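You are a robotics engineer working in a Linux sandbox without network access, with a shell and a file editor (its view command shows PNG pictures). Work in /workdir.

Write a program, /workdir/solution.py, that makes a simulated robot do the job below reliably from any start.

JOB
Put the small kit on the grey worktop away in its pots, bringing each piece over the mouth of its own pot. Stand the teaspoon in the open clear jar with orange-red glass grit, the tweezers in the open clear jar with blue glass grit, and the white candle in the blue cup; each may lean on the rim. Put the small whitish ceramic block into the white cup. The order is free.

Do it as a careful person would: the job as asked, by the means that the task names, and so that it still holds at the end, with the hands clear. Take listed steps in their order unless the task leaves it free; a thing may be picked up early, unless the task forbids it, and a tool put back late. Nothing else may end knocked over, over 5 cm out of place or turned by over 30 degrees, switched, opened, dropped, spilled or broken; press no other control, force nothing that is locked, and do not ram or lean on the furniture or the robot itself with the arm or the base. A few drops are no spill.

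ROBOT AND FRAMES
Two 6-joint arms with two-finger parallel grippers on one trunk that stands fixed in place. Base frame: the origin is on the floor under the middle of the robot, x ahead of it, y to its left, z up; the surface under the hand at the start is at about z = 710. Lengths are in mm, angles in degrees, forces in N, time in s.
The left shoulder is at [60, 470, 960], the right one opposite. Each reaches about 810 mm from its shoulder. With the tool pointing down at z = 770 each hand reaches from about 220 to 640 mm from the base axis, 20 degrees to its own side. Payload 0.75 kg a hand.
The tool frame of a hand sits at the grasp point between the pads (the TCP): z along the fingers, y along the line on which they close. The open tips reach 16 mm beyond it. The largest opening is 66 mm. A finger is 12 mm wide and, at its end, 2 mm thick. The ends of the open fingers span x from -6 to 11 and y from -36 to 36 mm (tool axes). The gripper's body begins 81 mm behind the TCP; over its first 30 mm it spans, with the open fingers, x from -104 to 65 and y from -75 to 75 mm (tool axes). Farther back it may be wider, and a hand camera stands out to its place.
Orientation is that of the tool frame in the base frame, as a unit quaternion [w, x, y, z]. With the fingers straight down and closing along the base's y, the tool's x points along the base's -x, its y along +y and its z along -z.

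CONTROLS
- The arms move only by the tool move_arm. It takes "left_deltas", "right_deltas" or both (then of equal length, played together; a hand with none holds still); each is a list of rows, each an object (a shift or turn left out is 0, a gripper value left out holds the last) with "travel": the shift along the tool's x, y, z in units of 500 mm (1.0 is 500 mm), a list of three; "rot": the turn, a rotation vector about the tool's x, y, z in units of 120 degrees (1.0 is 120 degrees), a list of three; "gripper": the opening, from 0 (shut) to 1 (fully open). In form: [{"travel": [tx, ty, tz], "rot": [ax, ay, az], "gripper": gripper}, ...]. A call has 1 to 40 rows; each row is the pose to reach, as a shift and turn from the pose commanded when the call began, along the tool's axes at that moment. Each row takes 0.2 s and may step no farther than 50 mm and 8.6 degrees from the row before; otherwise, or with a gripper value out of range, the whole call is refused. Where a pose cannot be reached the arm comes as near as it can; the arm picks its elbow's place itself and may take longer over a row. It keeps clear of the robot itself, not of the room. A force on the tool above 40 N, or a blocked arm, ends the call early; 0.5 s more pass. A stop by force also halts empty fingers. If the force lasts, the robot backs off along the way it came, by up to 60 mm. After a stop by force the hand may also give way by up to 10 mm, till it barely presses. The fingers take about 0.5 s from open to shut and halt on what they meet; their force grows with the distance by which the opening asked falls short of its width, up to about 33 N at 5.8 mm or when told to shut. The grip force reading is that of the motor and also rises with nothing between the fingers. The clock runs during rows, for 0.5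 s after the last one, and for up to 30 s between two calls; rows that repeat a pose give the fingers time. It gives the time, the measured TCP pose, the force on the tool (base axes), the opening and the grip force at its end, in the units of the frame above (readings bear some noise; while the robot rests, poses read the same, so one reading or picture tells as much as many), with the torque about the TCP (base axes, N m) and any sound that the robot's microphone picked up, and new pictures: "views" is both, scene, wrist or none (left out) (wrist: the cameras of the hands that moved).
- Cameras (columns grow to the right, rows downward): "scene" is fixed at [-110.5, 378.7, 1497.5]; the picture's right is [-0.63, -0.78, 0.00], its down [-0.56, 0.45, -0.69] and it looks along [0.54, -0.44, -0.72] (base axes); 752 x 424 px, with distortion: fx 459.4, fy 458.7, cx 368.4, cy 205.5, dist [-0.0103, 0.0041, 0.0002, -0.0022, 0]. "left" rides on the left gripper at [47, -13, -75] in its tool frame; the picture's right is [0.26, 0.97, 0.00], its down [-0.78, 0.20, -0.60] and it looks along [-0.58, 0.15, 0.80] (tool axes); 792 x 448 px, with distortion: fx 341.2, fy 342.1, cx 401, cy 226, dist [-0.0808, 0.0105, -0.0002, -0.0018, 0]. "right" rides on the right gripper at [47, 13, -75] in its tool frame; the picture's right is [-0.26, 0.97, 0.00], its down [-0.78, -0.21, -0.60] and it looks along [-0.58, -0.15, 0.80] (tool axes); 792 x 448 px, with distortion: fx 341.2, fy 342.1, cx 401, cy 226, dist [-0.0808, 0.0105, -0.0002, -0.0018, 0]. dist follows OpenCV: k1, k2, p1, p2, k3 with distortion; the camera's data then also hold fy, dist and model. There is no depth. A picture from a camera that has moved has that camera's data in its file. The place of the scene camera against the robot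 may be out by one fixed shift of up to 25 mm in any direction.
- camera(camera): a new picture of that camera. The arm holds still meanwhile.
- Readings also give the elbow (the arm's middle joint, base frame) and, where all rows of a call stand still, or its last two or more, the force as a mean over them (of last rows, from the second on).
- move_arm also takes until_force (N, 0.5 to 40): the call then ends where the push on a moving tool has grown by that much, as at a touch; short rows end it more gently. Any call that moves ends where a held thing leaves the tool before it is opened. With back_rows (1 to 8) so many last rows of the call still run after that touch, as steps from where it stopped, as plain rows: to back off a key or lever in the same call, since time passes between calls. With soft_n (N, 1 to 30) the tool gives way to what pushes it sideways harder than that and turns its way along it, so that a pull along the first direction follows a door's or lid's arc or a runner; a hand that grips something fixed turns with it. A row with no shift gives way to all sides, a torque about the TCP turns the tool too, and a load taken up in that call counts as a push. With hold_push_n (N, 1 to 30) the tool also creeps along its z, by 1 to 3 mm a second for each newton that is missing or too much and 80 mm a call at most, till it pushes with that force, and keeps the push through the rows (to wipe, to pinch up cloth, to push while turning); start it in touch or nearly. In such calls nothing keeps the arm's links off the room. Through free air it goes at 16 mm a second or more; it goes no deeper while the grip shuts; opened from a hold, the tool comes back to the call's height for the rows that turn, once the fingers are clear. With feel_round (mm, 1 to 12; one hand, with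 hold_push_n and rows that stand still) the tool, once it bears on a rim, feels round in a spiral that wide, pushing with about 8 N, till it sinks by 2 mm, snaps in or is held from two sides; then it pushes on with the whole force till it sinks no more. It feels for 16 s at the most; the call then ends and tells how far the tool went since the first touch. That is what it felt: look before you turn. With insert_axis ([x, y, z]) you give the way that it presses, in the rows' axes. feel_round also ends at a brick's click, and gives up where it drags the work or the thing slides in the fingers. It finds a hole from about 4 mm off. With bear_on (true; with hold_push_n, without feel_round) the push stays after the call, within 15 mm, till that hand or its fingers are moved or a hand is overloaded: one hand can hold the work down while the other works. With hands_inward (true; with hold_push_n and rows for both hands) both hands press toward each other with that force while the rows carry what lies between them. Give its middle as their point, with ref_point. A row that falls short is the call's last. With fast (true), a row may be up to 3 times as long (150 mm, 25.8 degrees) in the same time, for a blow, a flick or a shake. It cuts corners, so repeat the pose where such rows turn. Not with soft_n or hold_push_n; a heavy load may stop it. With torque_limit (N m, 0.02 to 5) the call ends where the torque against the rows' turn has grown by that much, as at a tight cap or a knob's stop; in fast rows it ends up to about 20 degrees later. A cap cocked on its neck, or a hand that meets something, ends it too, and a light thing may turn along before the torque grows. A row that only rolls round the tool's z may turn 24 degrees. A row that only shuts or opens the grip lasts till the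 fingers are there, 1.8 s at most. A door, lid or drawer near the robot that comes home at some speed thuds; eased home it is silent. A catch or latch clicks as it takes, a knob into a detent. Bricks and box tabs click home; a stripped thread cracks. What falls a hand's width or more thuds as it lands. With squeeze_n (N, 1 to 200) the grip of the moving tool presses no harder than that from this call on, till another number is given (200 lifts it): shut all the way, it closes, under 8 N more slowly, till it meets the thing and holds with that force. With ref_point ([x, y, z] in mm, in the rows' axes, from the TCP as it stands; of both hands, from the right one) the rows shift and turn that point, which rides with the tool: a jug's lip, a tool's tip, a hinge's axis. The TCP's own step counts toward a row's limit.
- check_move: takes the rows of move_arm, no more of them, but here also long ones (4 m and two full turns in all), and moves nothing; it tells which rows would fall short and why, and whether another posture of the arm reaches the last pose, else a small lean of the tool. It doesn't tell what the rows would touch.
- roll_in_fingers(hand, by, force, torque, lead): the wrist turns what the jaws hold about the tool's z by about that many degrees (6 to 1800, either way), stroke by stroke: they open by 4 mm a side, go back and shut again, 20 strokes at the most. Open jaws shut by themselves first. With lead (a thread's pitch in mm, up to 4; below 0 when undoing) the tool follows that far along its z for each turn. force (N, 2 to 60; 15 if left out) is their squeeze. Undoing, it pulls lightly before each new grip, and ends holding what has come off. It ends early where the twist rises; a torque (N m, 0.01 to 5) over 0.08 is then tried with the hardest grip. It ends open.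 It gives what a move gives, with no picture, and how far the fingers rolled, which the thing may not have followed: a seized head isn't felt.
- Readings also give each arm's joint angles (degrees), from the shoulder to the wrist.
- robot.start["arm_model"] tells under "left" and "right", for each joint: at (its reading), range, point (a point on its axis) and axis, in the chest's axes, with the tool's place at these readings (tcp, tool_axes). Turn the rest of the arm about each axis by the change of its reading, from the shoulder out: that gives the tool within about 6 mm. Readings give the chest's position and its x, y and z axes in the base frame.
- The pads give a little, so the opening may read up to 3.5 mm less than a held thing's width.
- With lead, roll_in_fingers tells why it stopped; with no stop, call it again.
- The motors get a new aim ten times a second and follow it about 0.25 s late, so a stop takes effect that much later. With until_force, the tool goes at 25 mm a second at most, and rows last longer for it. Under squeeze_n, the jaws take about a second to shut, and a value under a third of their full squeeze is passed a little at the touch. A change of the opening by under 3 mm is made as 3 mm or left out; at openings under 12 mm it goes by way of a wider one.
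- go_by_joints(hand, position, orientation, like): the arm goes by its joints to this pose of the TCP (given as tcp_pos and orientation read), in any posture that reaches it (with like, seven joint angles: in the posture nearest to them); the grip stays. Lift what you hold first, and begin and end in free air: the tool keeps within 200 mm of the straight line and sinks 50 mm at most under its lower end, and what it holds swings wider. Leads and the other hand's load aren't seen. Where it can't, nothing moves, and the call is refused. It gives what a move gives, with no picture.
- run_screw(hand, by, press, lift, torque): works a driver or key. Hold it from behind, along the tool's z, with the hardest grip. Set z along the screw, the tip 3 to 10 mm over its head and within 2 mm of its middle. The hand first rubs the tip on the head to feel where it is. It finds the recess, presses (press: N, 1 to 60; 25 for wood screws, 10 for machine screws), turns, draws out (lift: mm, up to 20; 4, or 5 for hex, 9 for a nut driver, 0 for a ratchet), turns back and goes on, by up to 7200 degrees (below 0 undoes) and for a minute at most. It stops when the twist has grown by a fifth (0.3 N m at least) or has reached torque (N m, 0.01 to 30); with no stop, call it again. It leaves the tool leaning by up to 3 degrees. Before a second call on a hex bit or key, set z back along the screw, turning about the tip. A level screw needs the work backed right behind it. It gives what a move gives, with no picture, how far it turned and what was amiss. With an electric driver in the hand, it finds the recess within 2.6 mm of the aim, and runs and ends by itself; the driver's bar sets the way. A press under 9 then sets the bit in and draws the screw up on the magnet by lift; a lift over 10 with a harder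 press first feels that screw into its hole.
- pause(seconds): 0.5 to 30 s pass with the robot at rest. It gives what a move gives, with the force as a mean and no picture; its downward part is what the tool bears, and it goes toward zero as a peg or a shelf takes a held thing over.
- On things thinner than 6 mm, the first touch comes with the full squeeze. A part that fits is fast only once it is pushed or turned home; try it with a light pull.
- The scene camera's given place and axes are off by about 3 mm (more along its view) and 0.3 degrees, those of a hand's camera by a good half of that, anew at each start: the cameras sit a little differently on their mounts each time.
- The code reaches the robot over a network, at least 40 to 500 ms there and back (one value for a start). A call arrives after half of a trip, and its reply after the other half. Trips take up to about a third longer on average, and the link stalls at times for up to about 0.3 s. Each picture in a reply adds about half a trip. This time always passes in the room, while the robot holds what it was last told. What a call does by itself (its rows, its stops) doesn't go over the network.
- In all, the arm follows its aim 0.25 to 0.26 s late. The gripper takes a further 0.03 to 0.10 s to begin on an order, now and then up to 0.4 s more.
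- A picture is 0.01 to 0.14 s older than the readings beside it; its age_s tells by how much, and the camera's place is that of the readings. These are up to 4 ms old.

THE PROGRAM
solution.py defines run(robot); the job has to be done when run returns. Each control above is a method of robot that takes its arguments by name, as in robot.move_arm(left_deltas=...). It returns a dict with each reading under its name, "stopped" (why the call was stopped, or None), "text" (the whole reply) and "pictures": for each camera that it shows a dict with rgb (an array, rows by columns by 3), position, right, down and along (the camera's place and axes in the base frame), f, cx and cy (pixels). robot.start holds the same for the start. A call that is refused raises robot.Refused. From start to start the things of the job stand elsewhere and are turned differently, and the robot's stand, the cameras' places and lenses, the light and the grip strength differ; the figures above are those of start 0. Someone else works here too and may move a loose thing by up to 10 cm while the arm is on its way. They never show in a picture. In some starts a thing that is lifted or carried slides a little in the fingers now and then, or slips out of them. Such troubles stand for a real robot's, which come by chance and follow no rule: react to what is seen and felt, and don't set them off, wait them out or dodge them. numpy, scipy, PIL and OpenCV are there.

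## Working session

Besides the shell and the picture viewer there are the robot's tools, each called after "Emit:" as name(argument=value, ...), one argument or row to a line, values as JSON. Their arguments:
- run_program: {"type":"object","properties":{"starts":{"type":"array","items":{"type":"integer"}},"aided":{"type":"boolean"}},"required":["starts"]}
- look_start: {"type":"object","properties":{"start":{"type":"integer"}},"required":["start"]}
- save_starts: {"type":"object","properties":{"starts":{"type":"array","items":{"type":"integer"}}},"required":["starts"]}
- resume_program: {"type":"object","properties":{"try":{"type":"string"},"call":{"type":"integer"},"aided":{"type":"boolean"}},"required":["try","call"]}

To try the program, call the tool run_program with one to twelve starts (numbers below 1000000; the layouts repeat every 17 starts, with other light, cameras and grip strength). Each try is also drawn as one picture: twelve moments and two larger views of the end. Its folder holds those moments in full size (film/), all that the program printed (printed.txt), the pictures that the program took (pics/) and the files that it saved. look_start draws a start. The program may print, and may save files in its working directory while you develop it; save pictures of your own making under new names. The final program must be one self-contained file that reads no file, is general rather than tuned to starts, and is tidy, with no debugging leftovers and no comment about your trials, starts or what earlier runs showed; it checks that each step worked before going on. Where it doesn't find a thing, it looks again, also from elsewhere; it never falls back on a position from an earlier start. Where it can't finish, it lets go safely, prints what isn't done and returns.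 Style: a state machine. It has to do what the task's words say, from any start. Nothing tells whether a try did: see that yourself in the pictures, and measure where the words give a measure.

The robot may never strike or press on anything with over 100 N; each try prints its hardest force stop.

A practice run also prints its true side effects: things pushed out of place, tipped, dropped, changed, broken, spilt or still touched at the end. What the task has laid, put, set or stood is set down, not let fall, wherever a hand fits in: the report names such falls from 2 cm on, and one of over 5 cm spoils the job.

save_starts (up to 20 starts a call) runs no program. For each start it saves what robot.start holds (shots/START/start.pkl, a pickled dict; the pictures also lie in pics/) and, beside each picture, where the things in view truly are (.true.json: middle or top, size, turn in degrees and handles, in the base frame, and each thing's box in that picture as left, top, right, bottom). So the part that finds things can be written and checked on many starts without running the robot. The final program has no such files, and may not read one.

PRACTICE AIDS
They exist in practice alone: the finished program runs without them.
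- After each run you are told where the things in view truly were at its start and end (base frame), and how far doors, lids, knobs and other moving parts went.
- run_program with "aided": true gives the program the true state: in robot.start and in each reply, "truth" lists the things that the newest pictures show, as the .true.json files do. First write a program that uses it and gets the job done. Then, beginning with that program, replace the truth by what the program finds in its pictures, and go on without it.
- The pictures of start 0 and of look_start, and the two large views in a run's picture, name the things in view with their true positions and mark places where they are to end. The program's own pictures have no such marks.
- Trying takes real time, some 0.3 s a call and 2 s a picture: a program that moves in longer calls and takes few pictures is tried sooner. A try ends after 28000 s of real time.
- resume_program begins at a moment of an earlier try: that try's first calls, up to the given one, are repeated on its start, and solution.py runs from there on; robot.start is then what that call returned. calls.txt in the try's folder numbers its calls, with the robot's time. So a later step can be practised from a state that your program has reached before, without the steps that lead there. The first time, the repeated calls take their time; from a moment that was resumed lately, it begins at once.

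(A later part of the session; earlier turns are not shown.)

Emit:
run_program(
  starts=[1019,1020,1021,1022,1023,1024,1025,1026,1027],
)

```text
start 1019: the program ran to its end; ended at 648 s after 464 calls; force stops 0; side effects: none; picture: runs/025_start1019/film.png
truly, at the start (base frame, mm): teaspoon middle [350.0, 127.0, 717.0], turned -73.0 degrees; jar use orange top [449.0, 59.0, 714.0], turned 60.0 degrees; tweezers middle [315.0, 286.0, 711.0], turned 166.0 degrees; jar use blue top [453.0, 222.0, 714.0], turned -49.0 degrees; spare candle middle [303.0, 380.0, 719.0], turned -90.0 degrees; cup top [487.0, 366.0, 714.0], turned 110.0 degrees; tall kiln post middle [392.0, -41.0, 735.0], turned 155.0 degrees; mixing cup middle [418.0, -139.0, 738.0], turned -159.0 degrees; frit stock jar middle [649.0, 360.0, 1065.0], turned -84.0 degrees; jar lid middle [649.0, 360.0, 1117.0], turned -84.0 degrees; frit stock jar middle [651.0, 447.0, 1065.0], turned -89.0 degrees; frit stock jar middle [654.0, 279.0, 1065.0], turned -82.0 degrees; jar lid middle [651.0, 368.0, 968.0], turned -98.0 degrees; jar lid middle [651.0, 447.0, 1117.0], turned -89.0 degrees; jar lid middle [654.0, 279.0, 1117.0], turned -82.0 degrees; jar lid middle [650.0, 289.0, 968.0], turned -109.0 degrees
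truly, at the end (base frame, mm): teaspoon middle [460.0, 57.0, 785.0], turned 176.0 degrees; jar use orange top [449.0, 59.0, 714.0], turned 60.0 degrees; tweezers middle [461.0, 237.0, 793.0], turned -119.0 degrees; jar use blue top [453.0, 222.0, 714.0], turned -49.0 degrees; spare candle middle [486.0, 367.0, 781.0], turned 14.0 degrees; tall kiln post middle [425.0, -129.0, 739.0], turned 148.0 degrees; mixing cup middle [420.0, -136.0, 738.0], turned -160.0 degrees; jar lid middle [649.0, 360.0, 1117.0], turned -84.0 degrees; frit stock jar middle [649.0, 360.0, 1065.0], turned -84.0 degrees; jar lid middle [654.0, 279.0, 1117.0], turned -82.0 degrees; frit stock jar middle [650.0, 374.0, 1213.0], turned -88.0 degrees; frit stock jar middle [654.0, 279.0, 1065.0], turned -82.0 degrees; jar lid middle [651.0, 447.0, 1117.0], turned -89.0 degrees; frit stock jar middle [651.0, 447.0, 1065.0], turned -89.0 degrees; powder stock jar middle [651.0, -209.0, 1137.0], turned -105.0 degrees; frit stock jar middle [654.0, 289.0, 1213.0], turned -105.0 degrees
truly, parts that move: tweezers arm turns from 0 (shut) to 4 (open) degrees: -0 at the start, -0 to -0 on the way, -0 at the end
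approach: the tweezers may have been moved

start 1020: the program ran to its end; ended at 762 s after 507 calls; force stops 0; side effects: none; picture: runs/025_start1020/film.png
truly, at the start (base frame, mm): teaspoon middle [320.0, -46.0, 717.0], turned -102.0 degrees; jar use orange top [486.0, -21.0, 714.0], turned -41.0 degrees; tweezers middle [394.0, 130.0, 711.0], turned -108.0 degrees; jar use blue top [535.0, 119.0, 714.0], turned 84.0 degrees; spare candle middle [353.0, 330.0, 719.0], turned -90.0 degrees; cup top [514.0, 292.0, 714.0], turned 98.0 degrees; tall kiln post middle [416.0, -239.0, 735.0], turned -169.0 degrees; mixing cup middle [533.0, -159.0, 738.0], turned 73.0 degrees; frit stock jar middle [693.0, 154.0, 1065.0], turned -104.0 degrees; tweezers arm middle [390.0, 118.0, 715.0], turned to -0.0 degrees (shut 0.0, open 4.0); frit jar middle [535.0, 119.0, 767.0], turned 84.0 degrees; jar lid middle [700.0, 239.0, 968.0], turned -109.0 degrees; jar lid middle [704.0, 159.0, 968.0], turned -94.0 degrees; mixing cup middle [514.0, 292.0, 738.0], turned 98.0 degrees; frit stock jar middle [699.0, 310.0, 1065.0], turned -84.0 degrees; jar lid middle [701.0, 318.0, 968.0], turned -98.0 degrees
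truly, at the end (base frame, mm): teaspoon middle [497.0, -27.0, 787.0], turned 144.0 degrees; jar use orange top [486.0, -21.0, 714.0], turned -41.0 degrees; tweezers middle [542.0, 106.0, 792.0], turned 91.0 degrees; jar use blue top [535.0, 119.0, 714.0], turned 84.0 degrees; spare candle middle [520.0, 295.0, 781.0], turned 108.0 degrees; tall kiln post middle [537.0, -157.0, 739.0], turned 48.0 degrees; mixing cup middle [533.0, -159.0, 738.0], turned 73.0 degrees; frit stock jar middle [699.0, 310.0, 1065.0], turned -84.0 degrees; frit stock jar middle [700.0, 324.0, 1213.0], turned -88.0 degrees; powder stock jar middle [701.0, -259.0, 1137.0], turned -105.0 degrees; mixing cup middle [516.0, 292.0, 738.0], turned 98.0 degrees; frit stock jar middle [700.0, 484.0, 1065.0], turned -91.0 degrees; powder stock jar middle [693.0, -293.0, 960.0], turned -86.0 degrees; powder stock jar middle [704.0, -184.0, 1137.0], turned -85.0 degrees; powder stock jar middle [694.0, -221.0, 960.0], turned -89.0 degrees
truly, parts that move: tweezers arm turns from 0 (shut) to 4 (open) degrees: -0 at the start, -0 to -0 on the way, -0 at the end
approach: the teaspoon may have been moved
lift: stopped in row 12 (left hand): the held thing left the tool; the commanded pose is now the measured one
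approach: the candle may have been moved

start 1021: the program ran to its end; ended at 521 s after 364 calls; force stops 0; side effects: none; picture: runs/025_start1021/film.png
truly, at the start (base frame, mm): teaspoon middle [352.0, -229.0, 717.0], turned -101.0 degrees; jar use orange top [478.0, -43.0, 714.0], turned 106.0 degrees; tweezers middle [477.0, 353.0, 711.0], turned 81.0 degrees; jar use blue top [462.0, 92.0, 714.0], turned 93.0 degrees; spare candle middle [353.0, 280.0, 719.0], turned -90.0 degrees; cup top [512.0, 207.0, 714.0], turned 129.0 degrees; tall kiln post middle [515.0, -339.0, 735.0], turned -6.0 degrees; mixing cup middle [490.0, -208.0, 738.0], turned 45.0 degrees; frit jar middle [462.0, 92.0, 767.0], turned 93.0 degrees; mixing cup middle [512.0, 207.0, 738.0], turned 129.0 degrees; frit jar middle [478.0, -43.0, 767.0], turned 106.0 degrees; jar lid middle [700.0, 189.0, 968.0], turned -109.0 degrees; frit stock jar middle [699.0, 260.0, 1065.0], turned -84.0 degrees; jar lid middle [701.0, 268.0, 968.0], turned -98.0 degrees; jar lid middle [704.0, 109.0, 968.0], turned -94.0 degrees; frit stock jar middle [700.0, 189.0, 916.0], turned -109.0 degrees
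truly, at the end (base frame, mm): teaspoon middle [488.0, -44.0, 782.0], turned 168.0 degrees; jar use orange top [478.0, -43.0, 714.0], turned 106.0 degrees; tweezers middle [460.0, 104.0, 794.0], turned 104.0 degrees; jar use blue top [462.0, 92.0, 714.0], turned 93.0 degrees; spare candle middle [513.0, 206.0, 781.0], turned 35.0 degrees; cup top [513.0, 206.0, 714.0], turned 129.0 degrees; tall kiln post middle [495.0, -213.0, 739.0], turned 50.0 degrees; mixing cup middle [490.0, -209.0, 738.0], turned 46.0 degrees; frit stock jar middle [701.0, 347.0, 1065.0], turned -89.0 degrees; tweezers arm middle [461.0, 110.0, 806.0], turned to -0.0 degrees (shut 0.0, open 4.0); powder stock jar middle [701.0, -309.0, 1137.0], turned -105.0 degrees; frit stock jar middle [699.0, 260.0, 1065.0], turned -84.0 degrees; frit stock jar middle [700.0, 361.0, 1213.0], turned -103.0 degrees; powder stock jar middle [704.0, -383.0, 1137.0], turned -108.0 degrees; frit stock jar middle [700.0, 434.0, 1065.0], turned -91.0 degrees; frit stock jar middle [700.0, 275.0, 1213.0], turned -88.0 degrees
truly, parts that move: tweezers arm turns from 0 (shut) to 4 (open) degrees: -0 at the start, -0 to -0 on the way, -0 at the end
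approach: the candle may have been moved

start 1022: the program ran to its end; ended at 613 s after 370 calls; force stops 0; side effects: none; picture: runs/025_start1022/film.png
truly, at the start (base frame, mm): teaspoon middle [356.0, -175.0, 717.0], turned -152.0 degrees; jar use orange top [524.0, -43.0, 714.0], turned 26.0 degrees; tweezers middle [435.0, 112.0, 711.0], turned 86.0 degrees; jar use blue top [498.0, 83.0, 714.0], turned 166.0 degrees; spare candle middle [353.0, 280.0, 719.0], turned -90.0 degrees; cup top [489.0, 192.0, 714.0], turned 88.0 degrees; tall kiln post middle [344.0, -278.0, 735.0], turned 170.0 degrees; mixing cup middle [533.0, -292.0, 738.0], turned 11.0 degrees; frit jar middle [498.0, 83.0, 767.0], turned 166.0 degrees; jar lid middle [695.0, -271.0, 1012.0], turned -89.0 degrees; tweezers arm middle [436.0, 125.0, 715.0], turned to -0.0 degrees (shut 0.0, open 4.0); powder stock jar middle [695.0, -271.0, 960.0], turned -89.0 degrees; jar lid middle [698.0, -197.0, 1012.0], turned -96.0 degrees; powder stock jar middle [698.0, -197.0, 960.0], turned -96.0 degrees; mixing cup middle [489.0, 192.0, 738.0], turned 88.0 degrees; jar lid middle [693.0, -343.0, 1012.0], turned -86.0 degrees
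truly, at the end (base frame, mm): teaspoon middle [537.0, -45.0, 787.0], turned 163.0 degrees; jar use orange top [524.0, -43.0, 714.0], turned 26.0 degrees; tweezers middle [513.0, 91.0, 792.0], turned -147.0 degrees; jar use blue top [498.0, 83.0, 714.0], turned 166.0 degrees; spare candle middle [491.0, 192.0, 781.0], turned 83.0 degrees; cup top [491.0, 191.0, 714.0], turned 88.0 degrees; tall kiln post middle [534.0, -290.0, 739.0], turned -120.0 degrees; mixing cup middle [534.0, -291.0, 738.0], turned 11.0 degrees; jar lid middle [693.0, -343.0, 1012.0], turned -86.0 degrees; jar lid middle [701.0, 347.0, 1117.0], turned -89.0 degrees; powder stock jar middle [701.0, -309.0, 1137.0], turned -105.0 degrees; frit stock jar middle [701.0, 347.0, 1065.0], turned -89.0 degrees; powder stock jar middle [704.0, -383.0, 1137.0], turned -108.0 degrees; jar lid middle [699.0, 260.0, 1117.0], turned -84.0 degrees; jar lid middle [695.0, -271.0, 1012.0], turned -89.0 degrees; jar lid middle [700.0, 434.0, 1117.0], turned -91.0 degrees
truly, parts that move: tweezers arm turns from 0 (shut) to 4 (open) degrees: -0 at the start, -0 to -0 on the way, -0 at the end

start 1023: the program ran to its end; ended at 497 s after 328 calls; force stops 0; side effects: none; picture: runs/025_start1023/film.png
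truly, at the start (base frame, mm): teaspoon middle [328.0, 30.0, 717.0], turned -161.0 degrees; jar use orange top [540.0, 41.0, 714.0], turned 122.0 degrees; tweezers middle [382.0, 141.0, 711.0], turned -33.0 degrees; jar use blue top [513.0, 214.0, 714.0], turned 46.0 degrees; spare candle middle [353.0, 380.0, 719.0], turned -90.0 degrees; cup top [518.0, 388.0, 714.0], turned -25.0 degrees; tall kiln post middle [471.0, -221.0, 735.0], turned 23.0 degrees; mixing cup middle [502.0, -130.0, 738.0], turned 144.0 degrees; frit jar middle [513.0, 214.0, 767.0], turned 46.0 degrees; frit stock jar middle [693.0, 204.0, 1065.0], turned -104.0 degrees; jar lid middle [693.0, 204.0, 1117.0], turned -104.0 degrees; frit stock jar middle [704.0, 279.0, 1065.0], turned -82.0 degrees; tweezers arm middle [393.0, 135.0, 715.0], turned to -0.0 degrees (shut 0.0, open 4.0); jar lid middle [704.0, 209.0, 968.0], turned -94.0 degrees; jar lid middle [704.0, 279.0, 1117.0], turned -82.0 degrees; jar lid middle [700.0, 289.0, 968.0], turned -109.0 degrees
truly, at the end (base frame, mm): teaspoon middle [553.0, 43.0, 786.0], turned 179.0 degrees; jar use orange top [540.0, 40.0, 714.0], turned 122.0 degrees; tweezers middle [529.0, 218.0, 792.0], turned 177.0 degrees; jar use blue top [513.0, 214.0, 714.0], turned 46.0 degrees; spare candle middle [521.0, 388.0, 781.0], turned 91.0 degrees; cup top [520.0, 388.0, 714.0], turned -25.0 degrees; mixing cup middle [506.0, -131.0, 738.0], turned 146.0 degrees; powder stock jar middle [704.0, -363.0, 1137.0], turned -111.0 degrees; jar lid middle [699.0, 360.0, 1117.0], turned -84.0 degrees; powder stock jar middle [704.0, -283.0, 1137.0], turned -108.0 degrees; jar lid middle [701.0, -357.0, 1012.0], turned -92.0 degrees; frit stock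 jar middle [699.0, 360.0, 1065.0], turned -84.0 degrees; jar lid middle [693.0, -243.0, 1012.0], turned -86.0 degrees; tweezers arm middle [523.0, 216.0, 781.0], turned to -0.0 degrees (shut 0.0, open 4.0); jar lid middle [704.0, 279.0, 1117.0], turned -82.0 degrees; frit stock jar middle [700.0, 374.0, 1213.0], turned -88.0 degrees
truly, parts that move: tweezers arm turns from 0 (shut) to 4 (open) degrees: -0 at the start, -0 to -0 on the way, -0 at the end

start 1024: the program ran to its end; ended at 728 s after 464 calls; force stops 0; side effects: none; picture: runs/025_start1024/film.png
truly, at the start (base frame, mm): teaspoon middle [324.0, 70.0, 717.0], turned 97.0 degrees; jar use orange top [450.0, -16.0, 714.0], turned -101.0 degrees; tweezers middle [281.0, 240.0, 711.0], turned 178.0 degrees; jar use blue top [422.0, 110.0, 714.0], turned 125.0 degrees; spare candle middle [303.0, 330.0, 719.0], turned -90.0 degrees; cup top [442.0, 296.0, 714.0], turned -2.0 degrees; tall kiln post middle [299.0, -102.0, 735.0], turned 63.0 degrees; mixing cup middle [447.0, -270.0, 738.0], turned 7.0 degrees; jar lid middle [651.0, 318.0, 968.0], turned -98.0 degrees; frit stock jar middle [649.0, 310.0, 1065.0], turned -84.0 degrees; frit stock jar middle [651.0, 397.0, 1065.0], turned -89.0 degrees; jar lid middle [655.0, 404.0, 968.0], turned -104.0 degrees; jar lid middle [650.0, 239.0, 968.0], turned -109.0 degrees; frit stock jar middle [651.0, 318.0, 916.0], turned -98.0 degrees; frit stock jar middle [654.0, 229.0, 1065.0], turned -82.0 degrees; frit stock jar middle [655.0, 404.0, 916.0], turned -104.0 degrees
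truly, at the end (base frame, mm): teaspoon middle [446.0, -5.0, 786.0], turned -46.0 degrees; jar use orange top [450.0, -16.0, 714.0], turned -101.0 degrees; tweezers middle [433.0, 101.0, 792.0], turned 139.0 degrees; jar use blue top [422.0, 110.0, 714.0], turned 125.0 degrees; spare candle middle [446.0, 295.0, 781.0], turned 105.0 degrees; tall kiln post middle [450.0, -271.0, 739.0], turned 31.0 degrees; mixing cup middle [448.0, -269.0, 738.0], turned 7.0 degrees; powder stock jar middle [654.0, -333.0, 1137.0], turned -108.0 degrees; jar lid middle [643.0, -293.0, 1012.0], turned -86.0 degrees; frit stock jar middle [649.0, 310.0, 1065.0], turned -84.0 degrees; powder stock jar middle [651.0, -259.0, 1137.0], turned -105.0 degrees; frit stock jar middle [651.0, 397.0, 1065.0], turned -89.0 degrees; frit stock jar middle [650.0, 324.0, 1213.0], turned -88.0 degrees; jar lid middle [654.0, -333.0, 1189.0], turned -108.0 degrees; jar lid middle [651.0, -259.0, 1189.0], turned -105.0 degrees; jar lid middle [644.0, -221.0, 1012.0], turned -89.0 degrees
truly, parts that move: tweezers arm turns from 0 (shut) to 4 (open) degrees: -0 at the start, -0 to -0 on the way, -0 at the end
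lift: stopped in row 12 (right hand): the held thing left the tool; the commanded pose is now the measured one
Not confirmed by sight: the teaspoon, let go in the jar with orange-red grit.

start 1025: the program ran to its end; ended at 682 s after 384 calls; force stops 0; side effects: none; picture: runs/025_start1025/film.png
truly, at the start (base frame, mm): teaspoon middle [391.0, -104.0, 717.0], turned 82.0 degrees; jar use orange top [486.0, -57.0, 714.0], turned -42.0 degrees; tweezers middle [319.0, 44.0, 711.0], turned -177.0 degrees; jar use blue top [483.0, 55.0, 714.0], turned -110.0 degrees; spare candle middle [303.0, 280.0, 719.0], turned -90.0 degrees; cup top [457.0, 164.0, 714.0], turned 155.0 degrees; tall kiln post middle [337.0, -379.0, 735.0], turned -45.0 degrees; mixing cup middle [432.0, -305.0, 738.0], turned -7.0 degrees; tweezers arm middle [306.0, 44.0, 715.0], turned to -0.0 degrees (shut 0.0, open 4.0); jar lid middle [648.0, -197.0, 1012.0], turned -96.0 degrees; powder stock jar middle [655.0, -155.0, 1137.0], turned -98.0 degrees; powder stock jar middle [654.0, -234.0, 1137.0], turned -85.0 degrees; jar lid middle [644.0, -271.0, 1012.0], turned -89.0 degrees; frit jar middle [483.0, 55.0, 767.0], turned -110.0 degrees; jar lid middle [655.0, -110.0, 1012.0], turned -82.0 degrees; powder stock jar middle [650.0, -74.0, 1137.0], turned -102.0 degrees
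truly, at the end (base frame, mm): teaspoon middle [488.0, -46.0, 783.0], turned -100.0 degrees; tweezers middle [498.0, 60.0, 792.0], turned -163.0 degrees; jar use blue top [483.0, 55.0, 714.0], turned -110.0 degrees; spare candle middle [458.0, 164.0, 781.0], turned 96.0 degrees; cup top [458.0, 163.0, 714.0], turned 155.0 degrees; tall kiln post middle [435.0, -307.0, 739.0], turned -41.0 degrees; mixing cup middle [432.0, -306.0, 738.0], turned -6.0 degrees; powder stock jar middle [651.0, -309.0, 1137.0], turned -105.0 degrees; powder stock jar middle [654.0, -383.0, 1137.0], turned -108.0 degrees; frit stock jar middle [651.0, 347.0, 1065.0], turned -89.0 degrees; frit stock jar middle [650.0, 361.0, 1213.0], turned -103.0 degrees; frit stock jar middle [649.0, 260.0, 1065.0], turned -84.0 degrees; powder stock jar middle [654.0, -234.0, 1137.0], turned -85.0 degrees; frit stock jar middle [650.0, 434.0, 1065.0], turned -91.0 degrees; frit stock jar middle [650.0, 274.0, 1213.0], turned -88.0 degrees; powder stock jar middle [654.0, -463.0, 1137.0], turned -111.0 degrees
truly, parts that move: tweezers arm turns from 0 (shut) to 4 (open) degrees: -0 at the start, -0 to -0 on the way, -0 at the end
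Not confirmed by sight: the block, let go in the white cup.

start 1026: the program ran to its end; ended at 603 s after 422 calls; force stops 0; side effects: none; picture: runs/025_start1026/film.png
truly, at the start (base frame, mm): teaspoon middle [318.0, -85.0, 717.0], turned 14.0 degrees; jar use orange top [456.0, 11.0, 714.0], turned -70.0 degrees; tweezers middle [306.0, 232.0, 711.0], turned 65.0 degrees; jar use blue top [442.0, 115.0, 714.0], turned -170.0 degrees; spare candle middle [303.0, 330.0, 719.0], turned -90.0 degrees; cup top [445.0, 333.0, 714.0], turned 24.0 degrees; tall kiln post middle [434.0, -307.0, 735.0], turned -126.0 degrees; mixing cup middle [454.0, -110.0, 738.0], turned 111.0 degrees; frit stock jar middle [649.0, 310.0, 1065.0], turned -84.0 degrees; jar lid middle [651.0, 318.0, 968.0], turned -98.0 degrees; frit stock jar middle [651.0, 397.0, 1065.0], turned -89.0 degrees; jar lid middle [650.0, 239.0, 968.0], turned -109.0 degrees; frit stock jar middle [654.0, 229.0, 1065.0], turned -82.0 degrees; jar lid middle [655.0, 404.0, 968.0], turned -104.0 degrees; frit stock jar middle [651.0, 318.0, 916.0], turned -98.0 degrees; frit stock jar middle [650.0, 239.0, 916.0], turned -109.0 degrees
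truly, at the end (base frame, mm): teaspoon middle [458.0, 23.0, 783.0], turned -92.0 degrees; jar use orange top [456.0, 11.0, 714.0], turned -70.0 degrees; tweezers middle [442.0, 127.0, 794.0], turned 89.0 degrees; jar use blue top [442.0, 115.0, 714.0], turned -170.0 degrees; spare candle middle [447.0, 333.0, 781.0], turned 110.0 degrees; cup top [446.0, 333.0, 714.0], turned 24.0 degrees; tall kiln post middle [456.0, -110.0, 739.0], turned -140.0 degrees; mixing cup middle [455.0, -110.0, 738.0], turned 111.0 degrees; powder stock jar middle [654.0, -333.0, 1137.0], turned -108.0 degrees; jar lid middle [643.0, -293.0, 1012.0], turned -86.0 degrees; powder stock jar middle [654.0, -413.0, 1137.0], turned -111.0 degrees; powder stock jar middle [651.0, -259.0, 1137.0], turned -105.0 degrees; frit stock jar middle [649.0, 310.0, 1065.0], turned -84.0 degrees; jar lid middle [654.0, -333.0, 1189.0], turned -108.0 degrees; jar lid middle [651.0, -407.0, 1012.0], turned -92.0 degrees; frit stock jar middle [651.0, 397.0, 1065.0], turned -89.0 degrees
truly, parts that move: tweezers arm turns from 0 (shut) to 4 (open) degrees: -0 at the start, -0 to 0.5 on the way, -0 at the end
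approach: the blue cup may have been moved

start 1027: the program ran to its end; ended at 625 s after 368 calls; force stops 0; side effects: none; picture: runs/025_start1027/film.png
truly, at the start (base frame, mm): teaspoon middle [300.0, -121.0, 717.0], turned 177.0 degrees; jar use orange top [435.0, -63.0, 714.0], turned 148.0 degrees; tweezers middle [307.0, 220.0, 711.0], turned 170.0 degrees; jar use blue top [378.0, 58.0, 714.0], turned -149.0 degrees; spare candle middle [253.0, 280.0, 719.0], turned -90.0 degrees; cup top [426.0, 326.0, 714.0], turned -91.0 degrees; tall kiln post middle [294.0, -252.0, 735.0], turned 23.0 degrees; mixing cup middle [429.0, -246.0, 738.0], turned -92.0 degrees; jar lid middle [605.0, -110.0, 1012.0], turned -82.0 degrees; jar lid middle [598.0, -197.0, 1012.0], turned -96.0 degrees; powder stock jar middle [605.0, -110.0, 960.0], turned -82.0 degrees; powder stock jar middle [600.0, -74.0, 1137.0], turned -102.0 degrees; frit stock jar middle [593.0, 104.0, 1065.0], turned -104.0 degrees; powder stock jar middle [598.0, -197.0, 960.0], turned -96.0 degrees; powder stock jar middle [605.0, -155.0, 1137.0], turned -98.0 degrees; frit stock jar middle [604.0, 179.0, 1065.0], turned -82.0 degrees
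truly, at the end (base frame, mm): teaspoon middle [440.0, -63.0, 786.0], turned 98.0 degrees; jar use orange top [435.0, -63.0, 714.0], turned 148.0 degrees; tweezers middle [393.0, 52.0, 793.0], turned 159.0 degrees; jar use blue top [378.0, 58.0, 714.0], turned -149.0 degrees; spare candle middle [429.0, 328.0, 781.0], turned 137.0 degrees; cup top [427.0, 325.0, 714.0], turned -91.0 degrees; tall kiln post middle [437.0, -244.0, 739.0], turned -180.0 degrees; mixing cup middle [430.0, -245.0, 738.0], turned -92.0 degrees; powder stock jar middle [601.0, -309.0, 1137.0], turned -105.0 degrees; jar lid middle [593.0, -343.0, 1012.0], turned -86.0 degrees; powder stock jar middle [604.0, -383.0, 1137.0], turned -108.0 degrees; frit stock jar middle [601.0, 347.0, 1065.0], turned -89.0 degrees; jar lid middle [594.0, -271.0, 1012.0], turned -89.0 degrees; jar lid middle [599.0, 260.0, 1117.0], turned -84.0 degrees; frit stock jar middle [599.0, 260.0, 1065.0], turned -84.0 degrees; frit stock jar middle [600.0, 361.0, 1213.0], turned -103.0 degrees
truly, parts that move: tweezers arm turns from 0 (shut) to 4 (open) degrees: -0 at the start, -0 to 0.1 on the way, -0 at the end
```

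```bash
cd /workdir && cmp solution.py /tmp/final_v2.py && echo "solution.py == final_v2"
```

```text
solution.py == final_v2
```

View /workdir/runs/025_start1023/film.png

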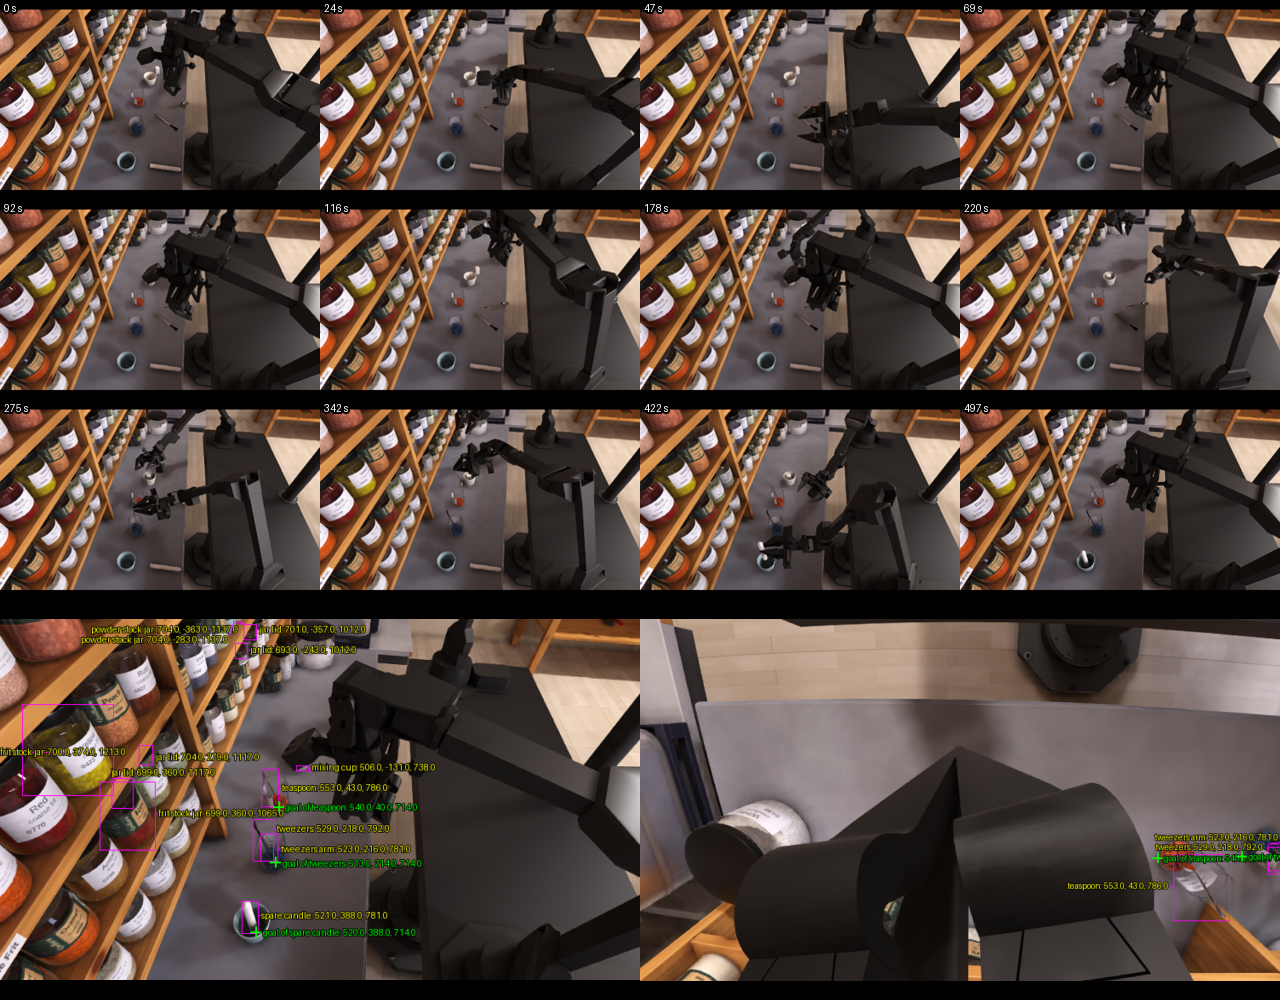

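```bash
cd /workdir && python3 - <<'E'
import cv2,glob,numpy as np
F=sorted(glob.glob('runs/025_start1023/pics/*_right.png'))[-6:]; print(F)
a=[cv2.imread(F[k]) for k in (1,2,3,4)]
cv2.imwrite('view/a.png',np.vstack([np.hstack(a[:2]),np.hstack(a[2:])]))
E
```

```text
['runs/025_start1023/pics/358_right.png', 'runs/025_start1023/pics/360_right.png', 'runs/025_start1023/pics/362_right.png', 'runs/025_start1023/pics/365_right.png', 'runs/025_start1023/pics/367_right.png', 'runs/025_start1023/pics/369_right.png']
```

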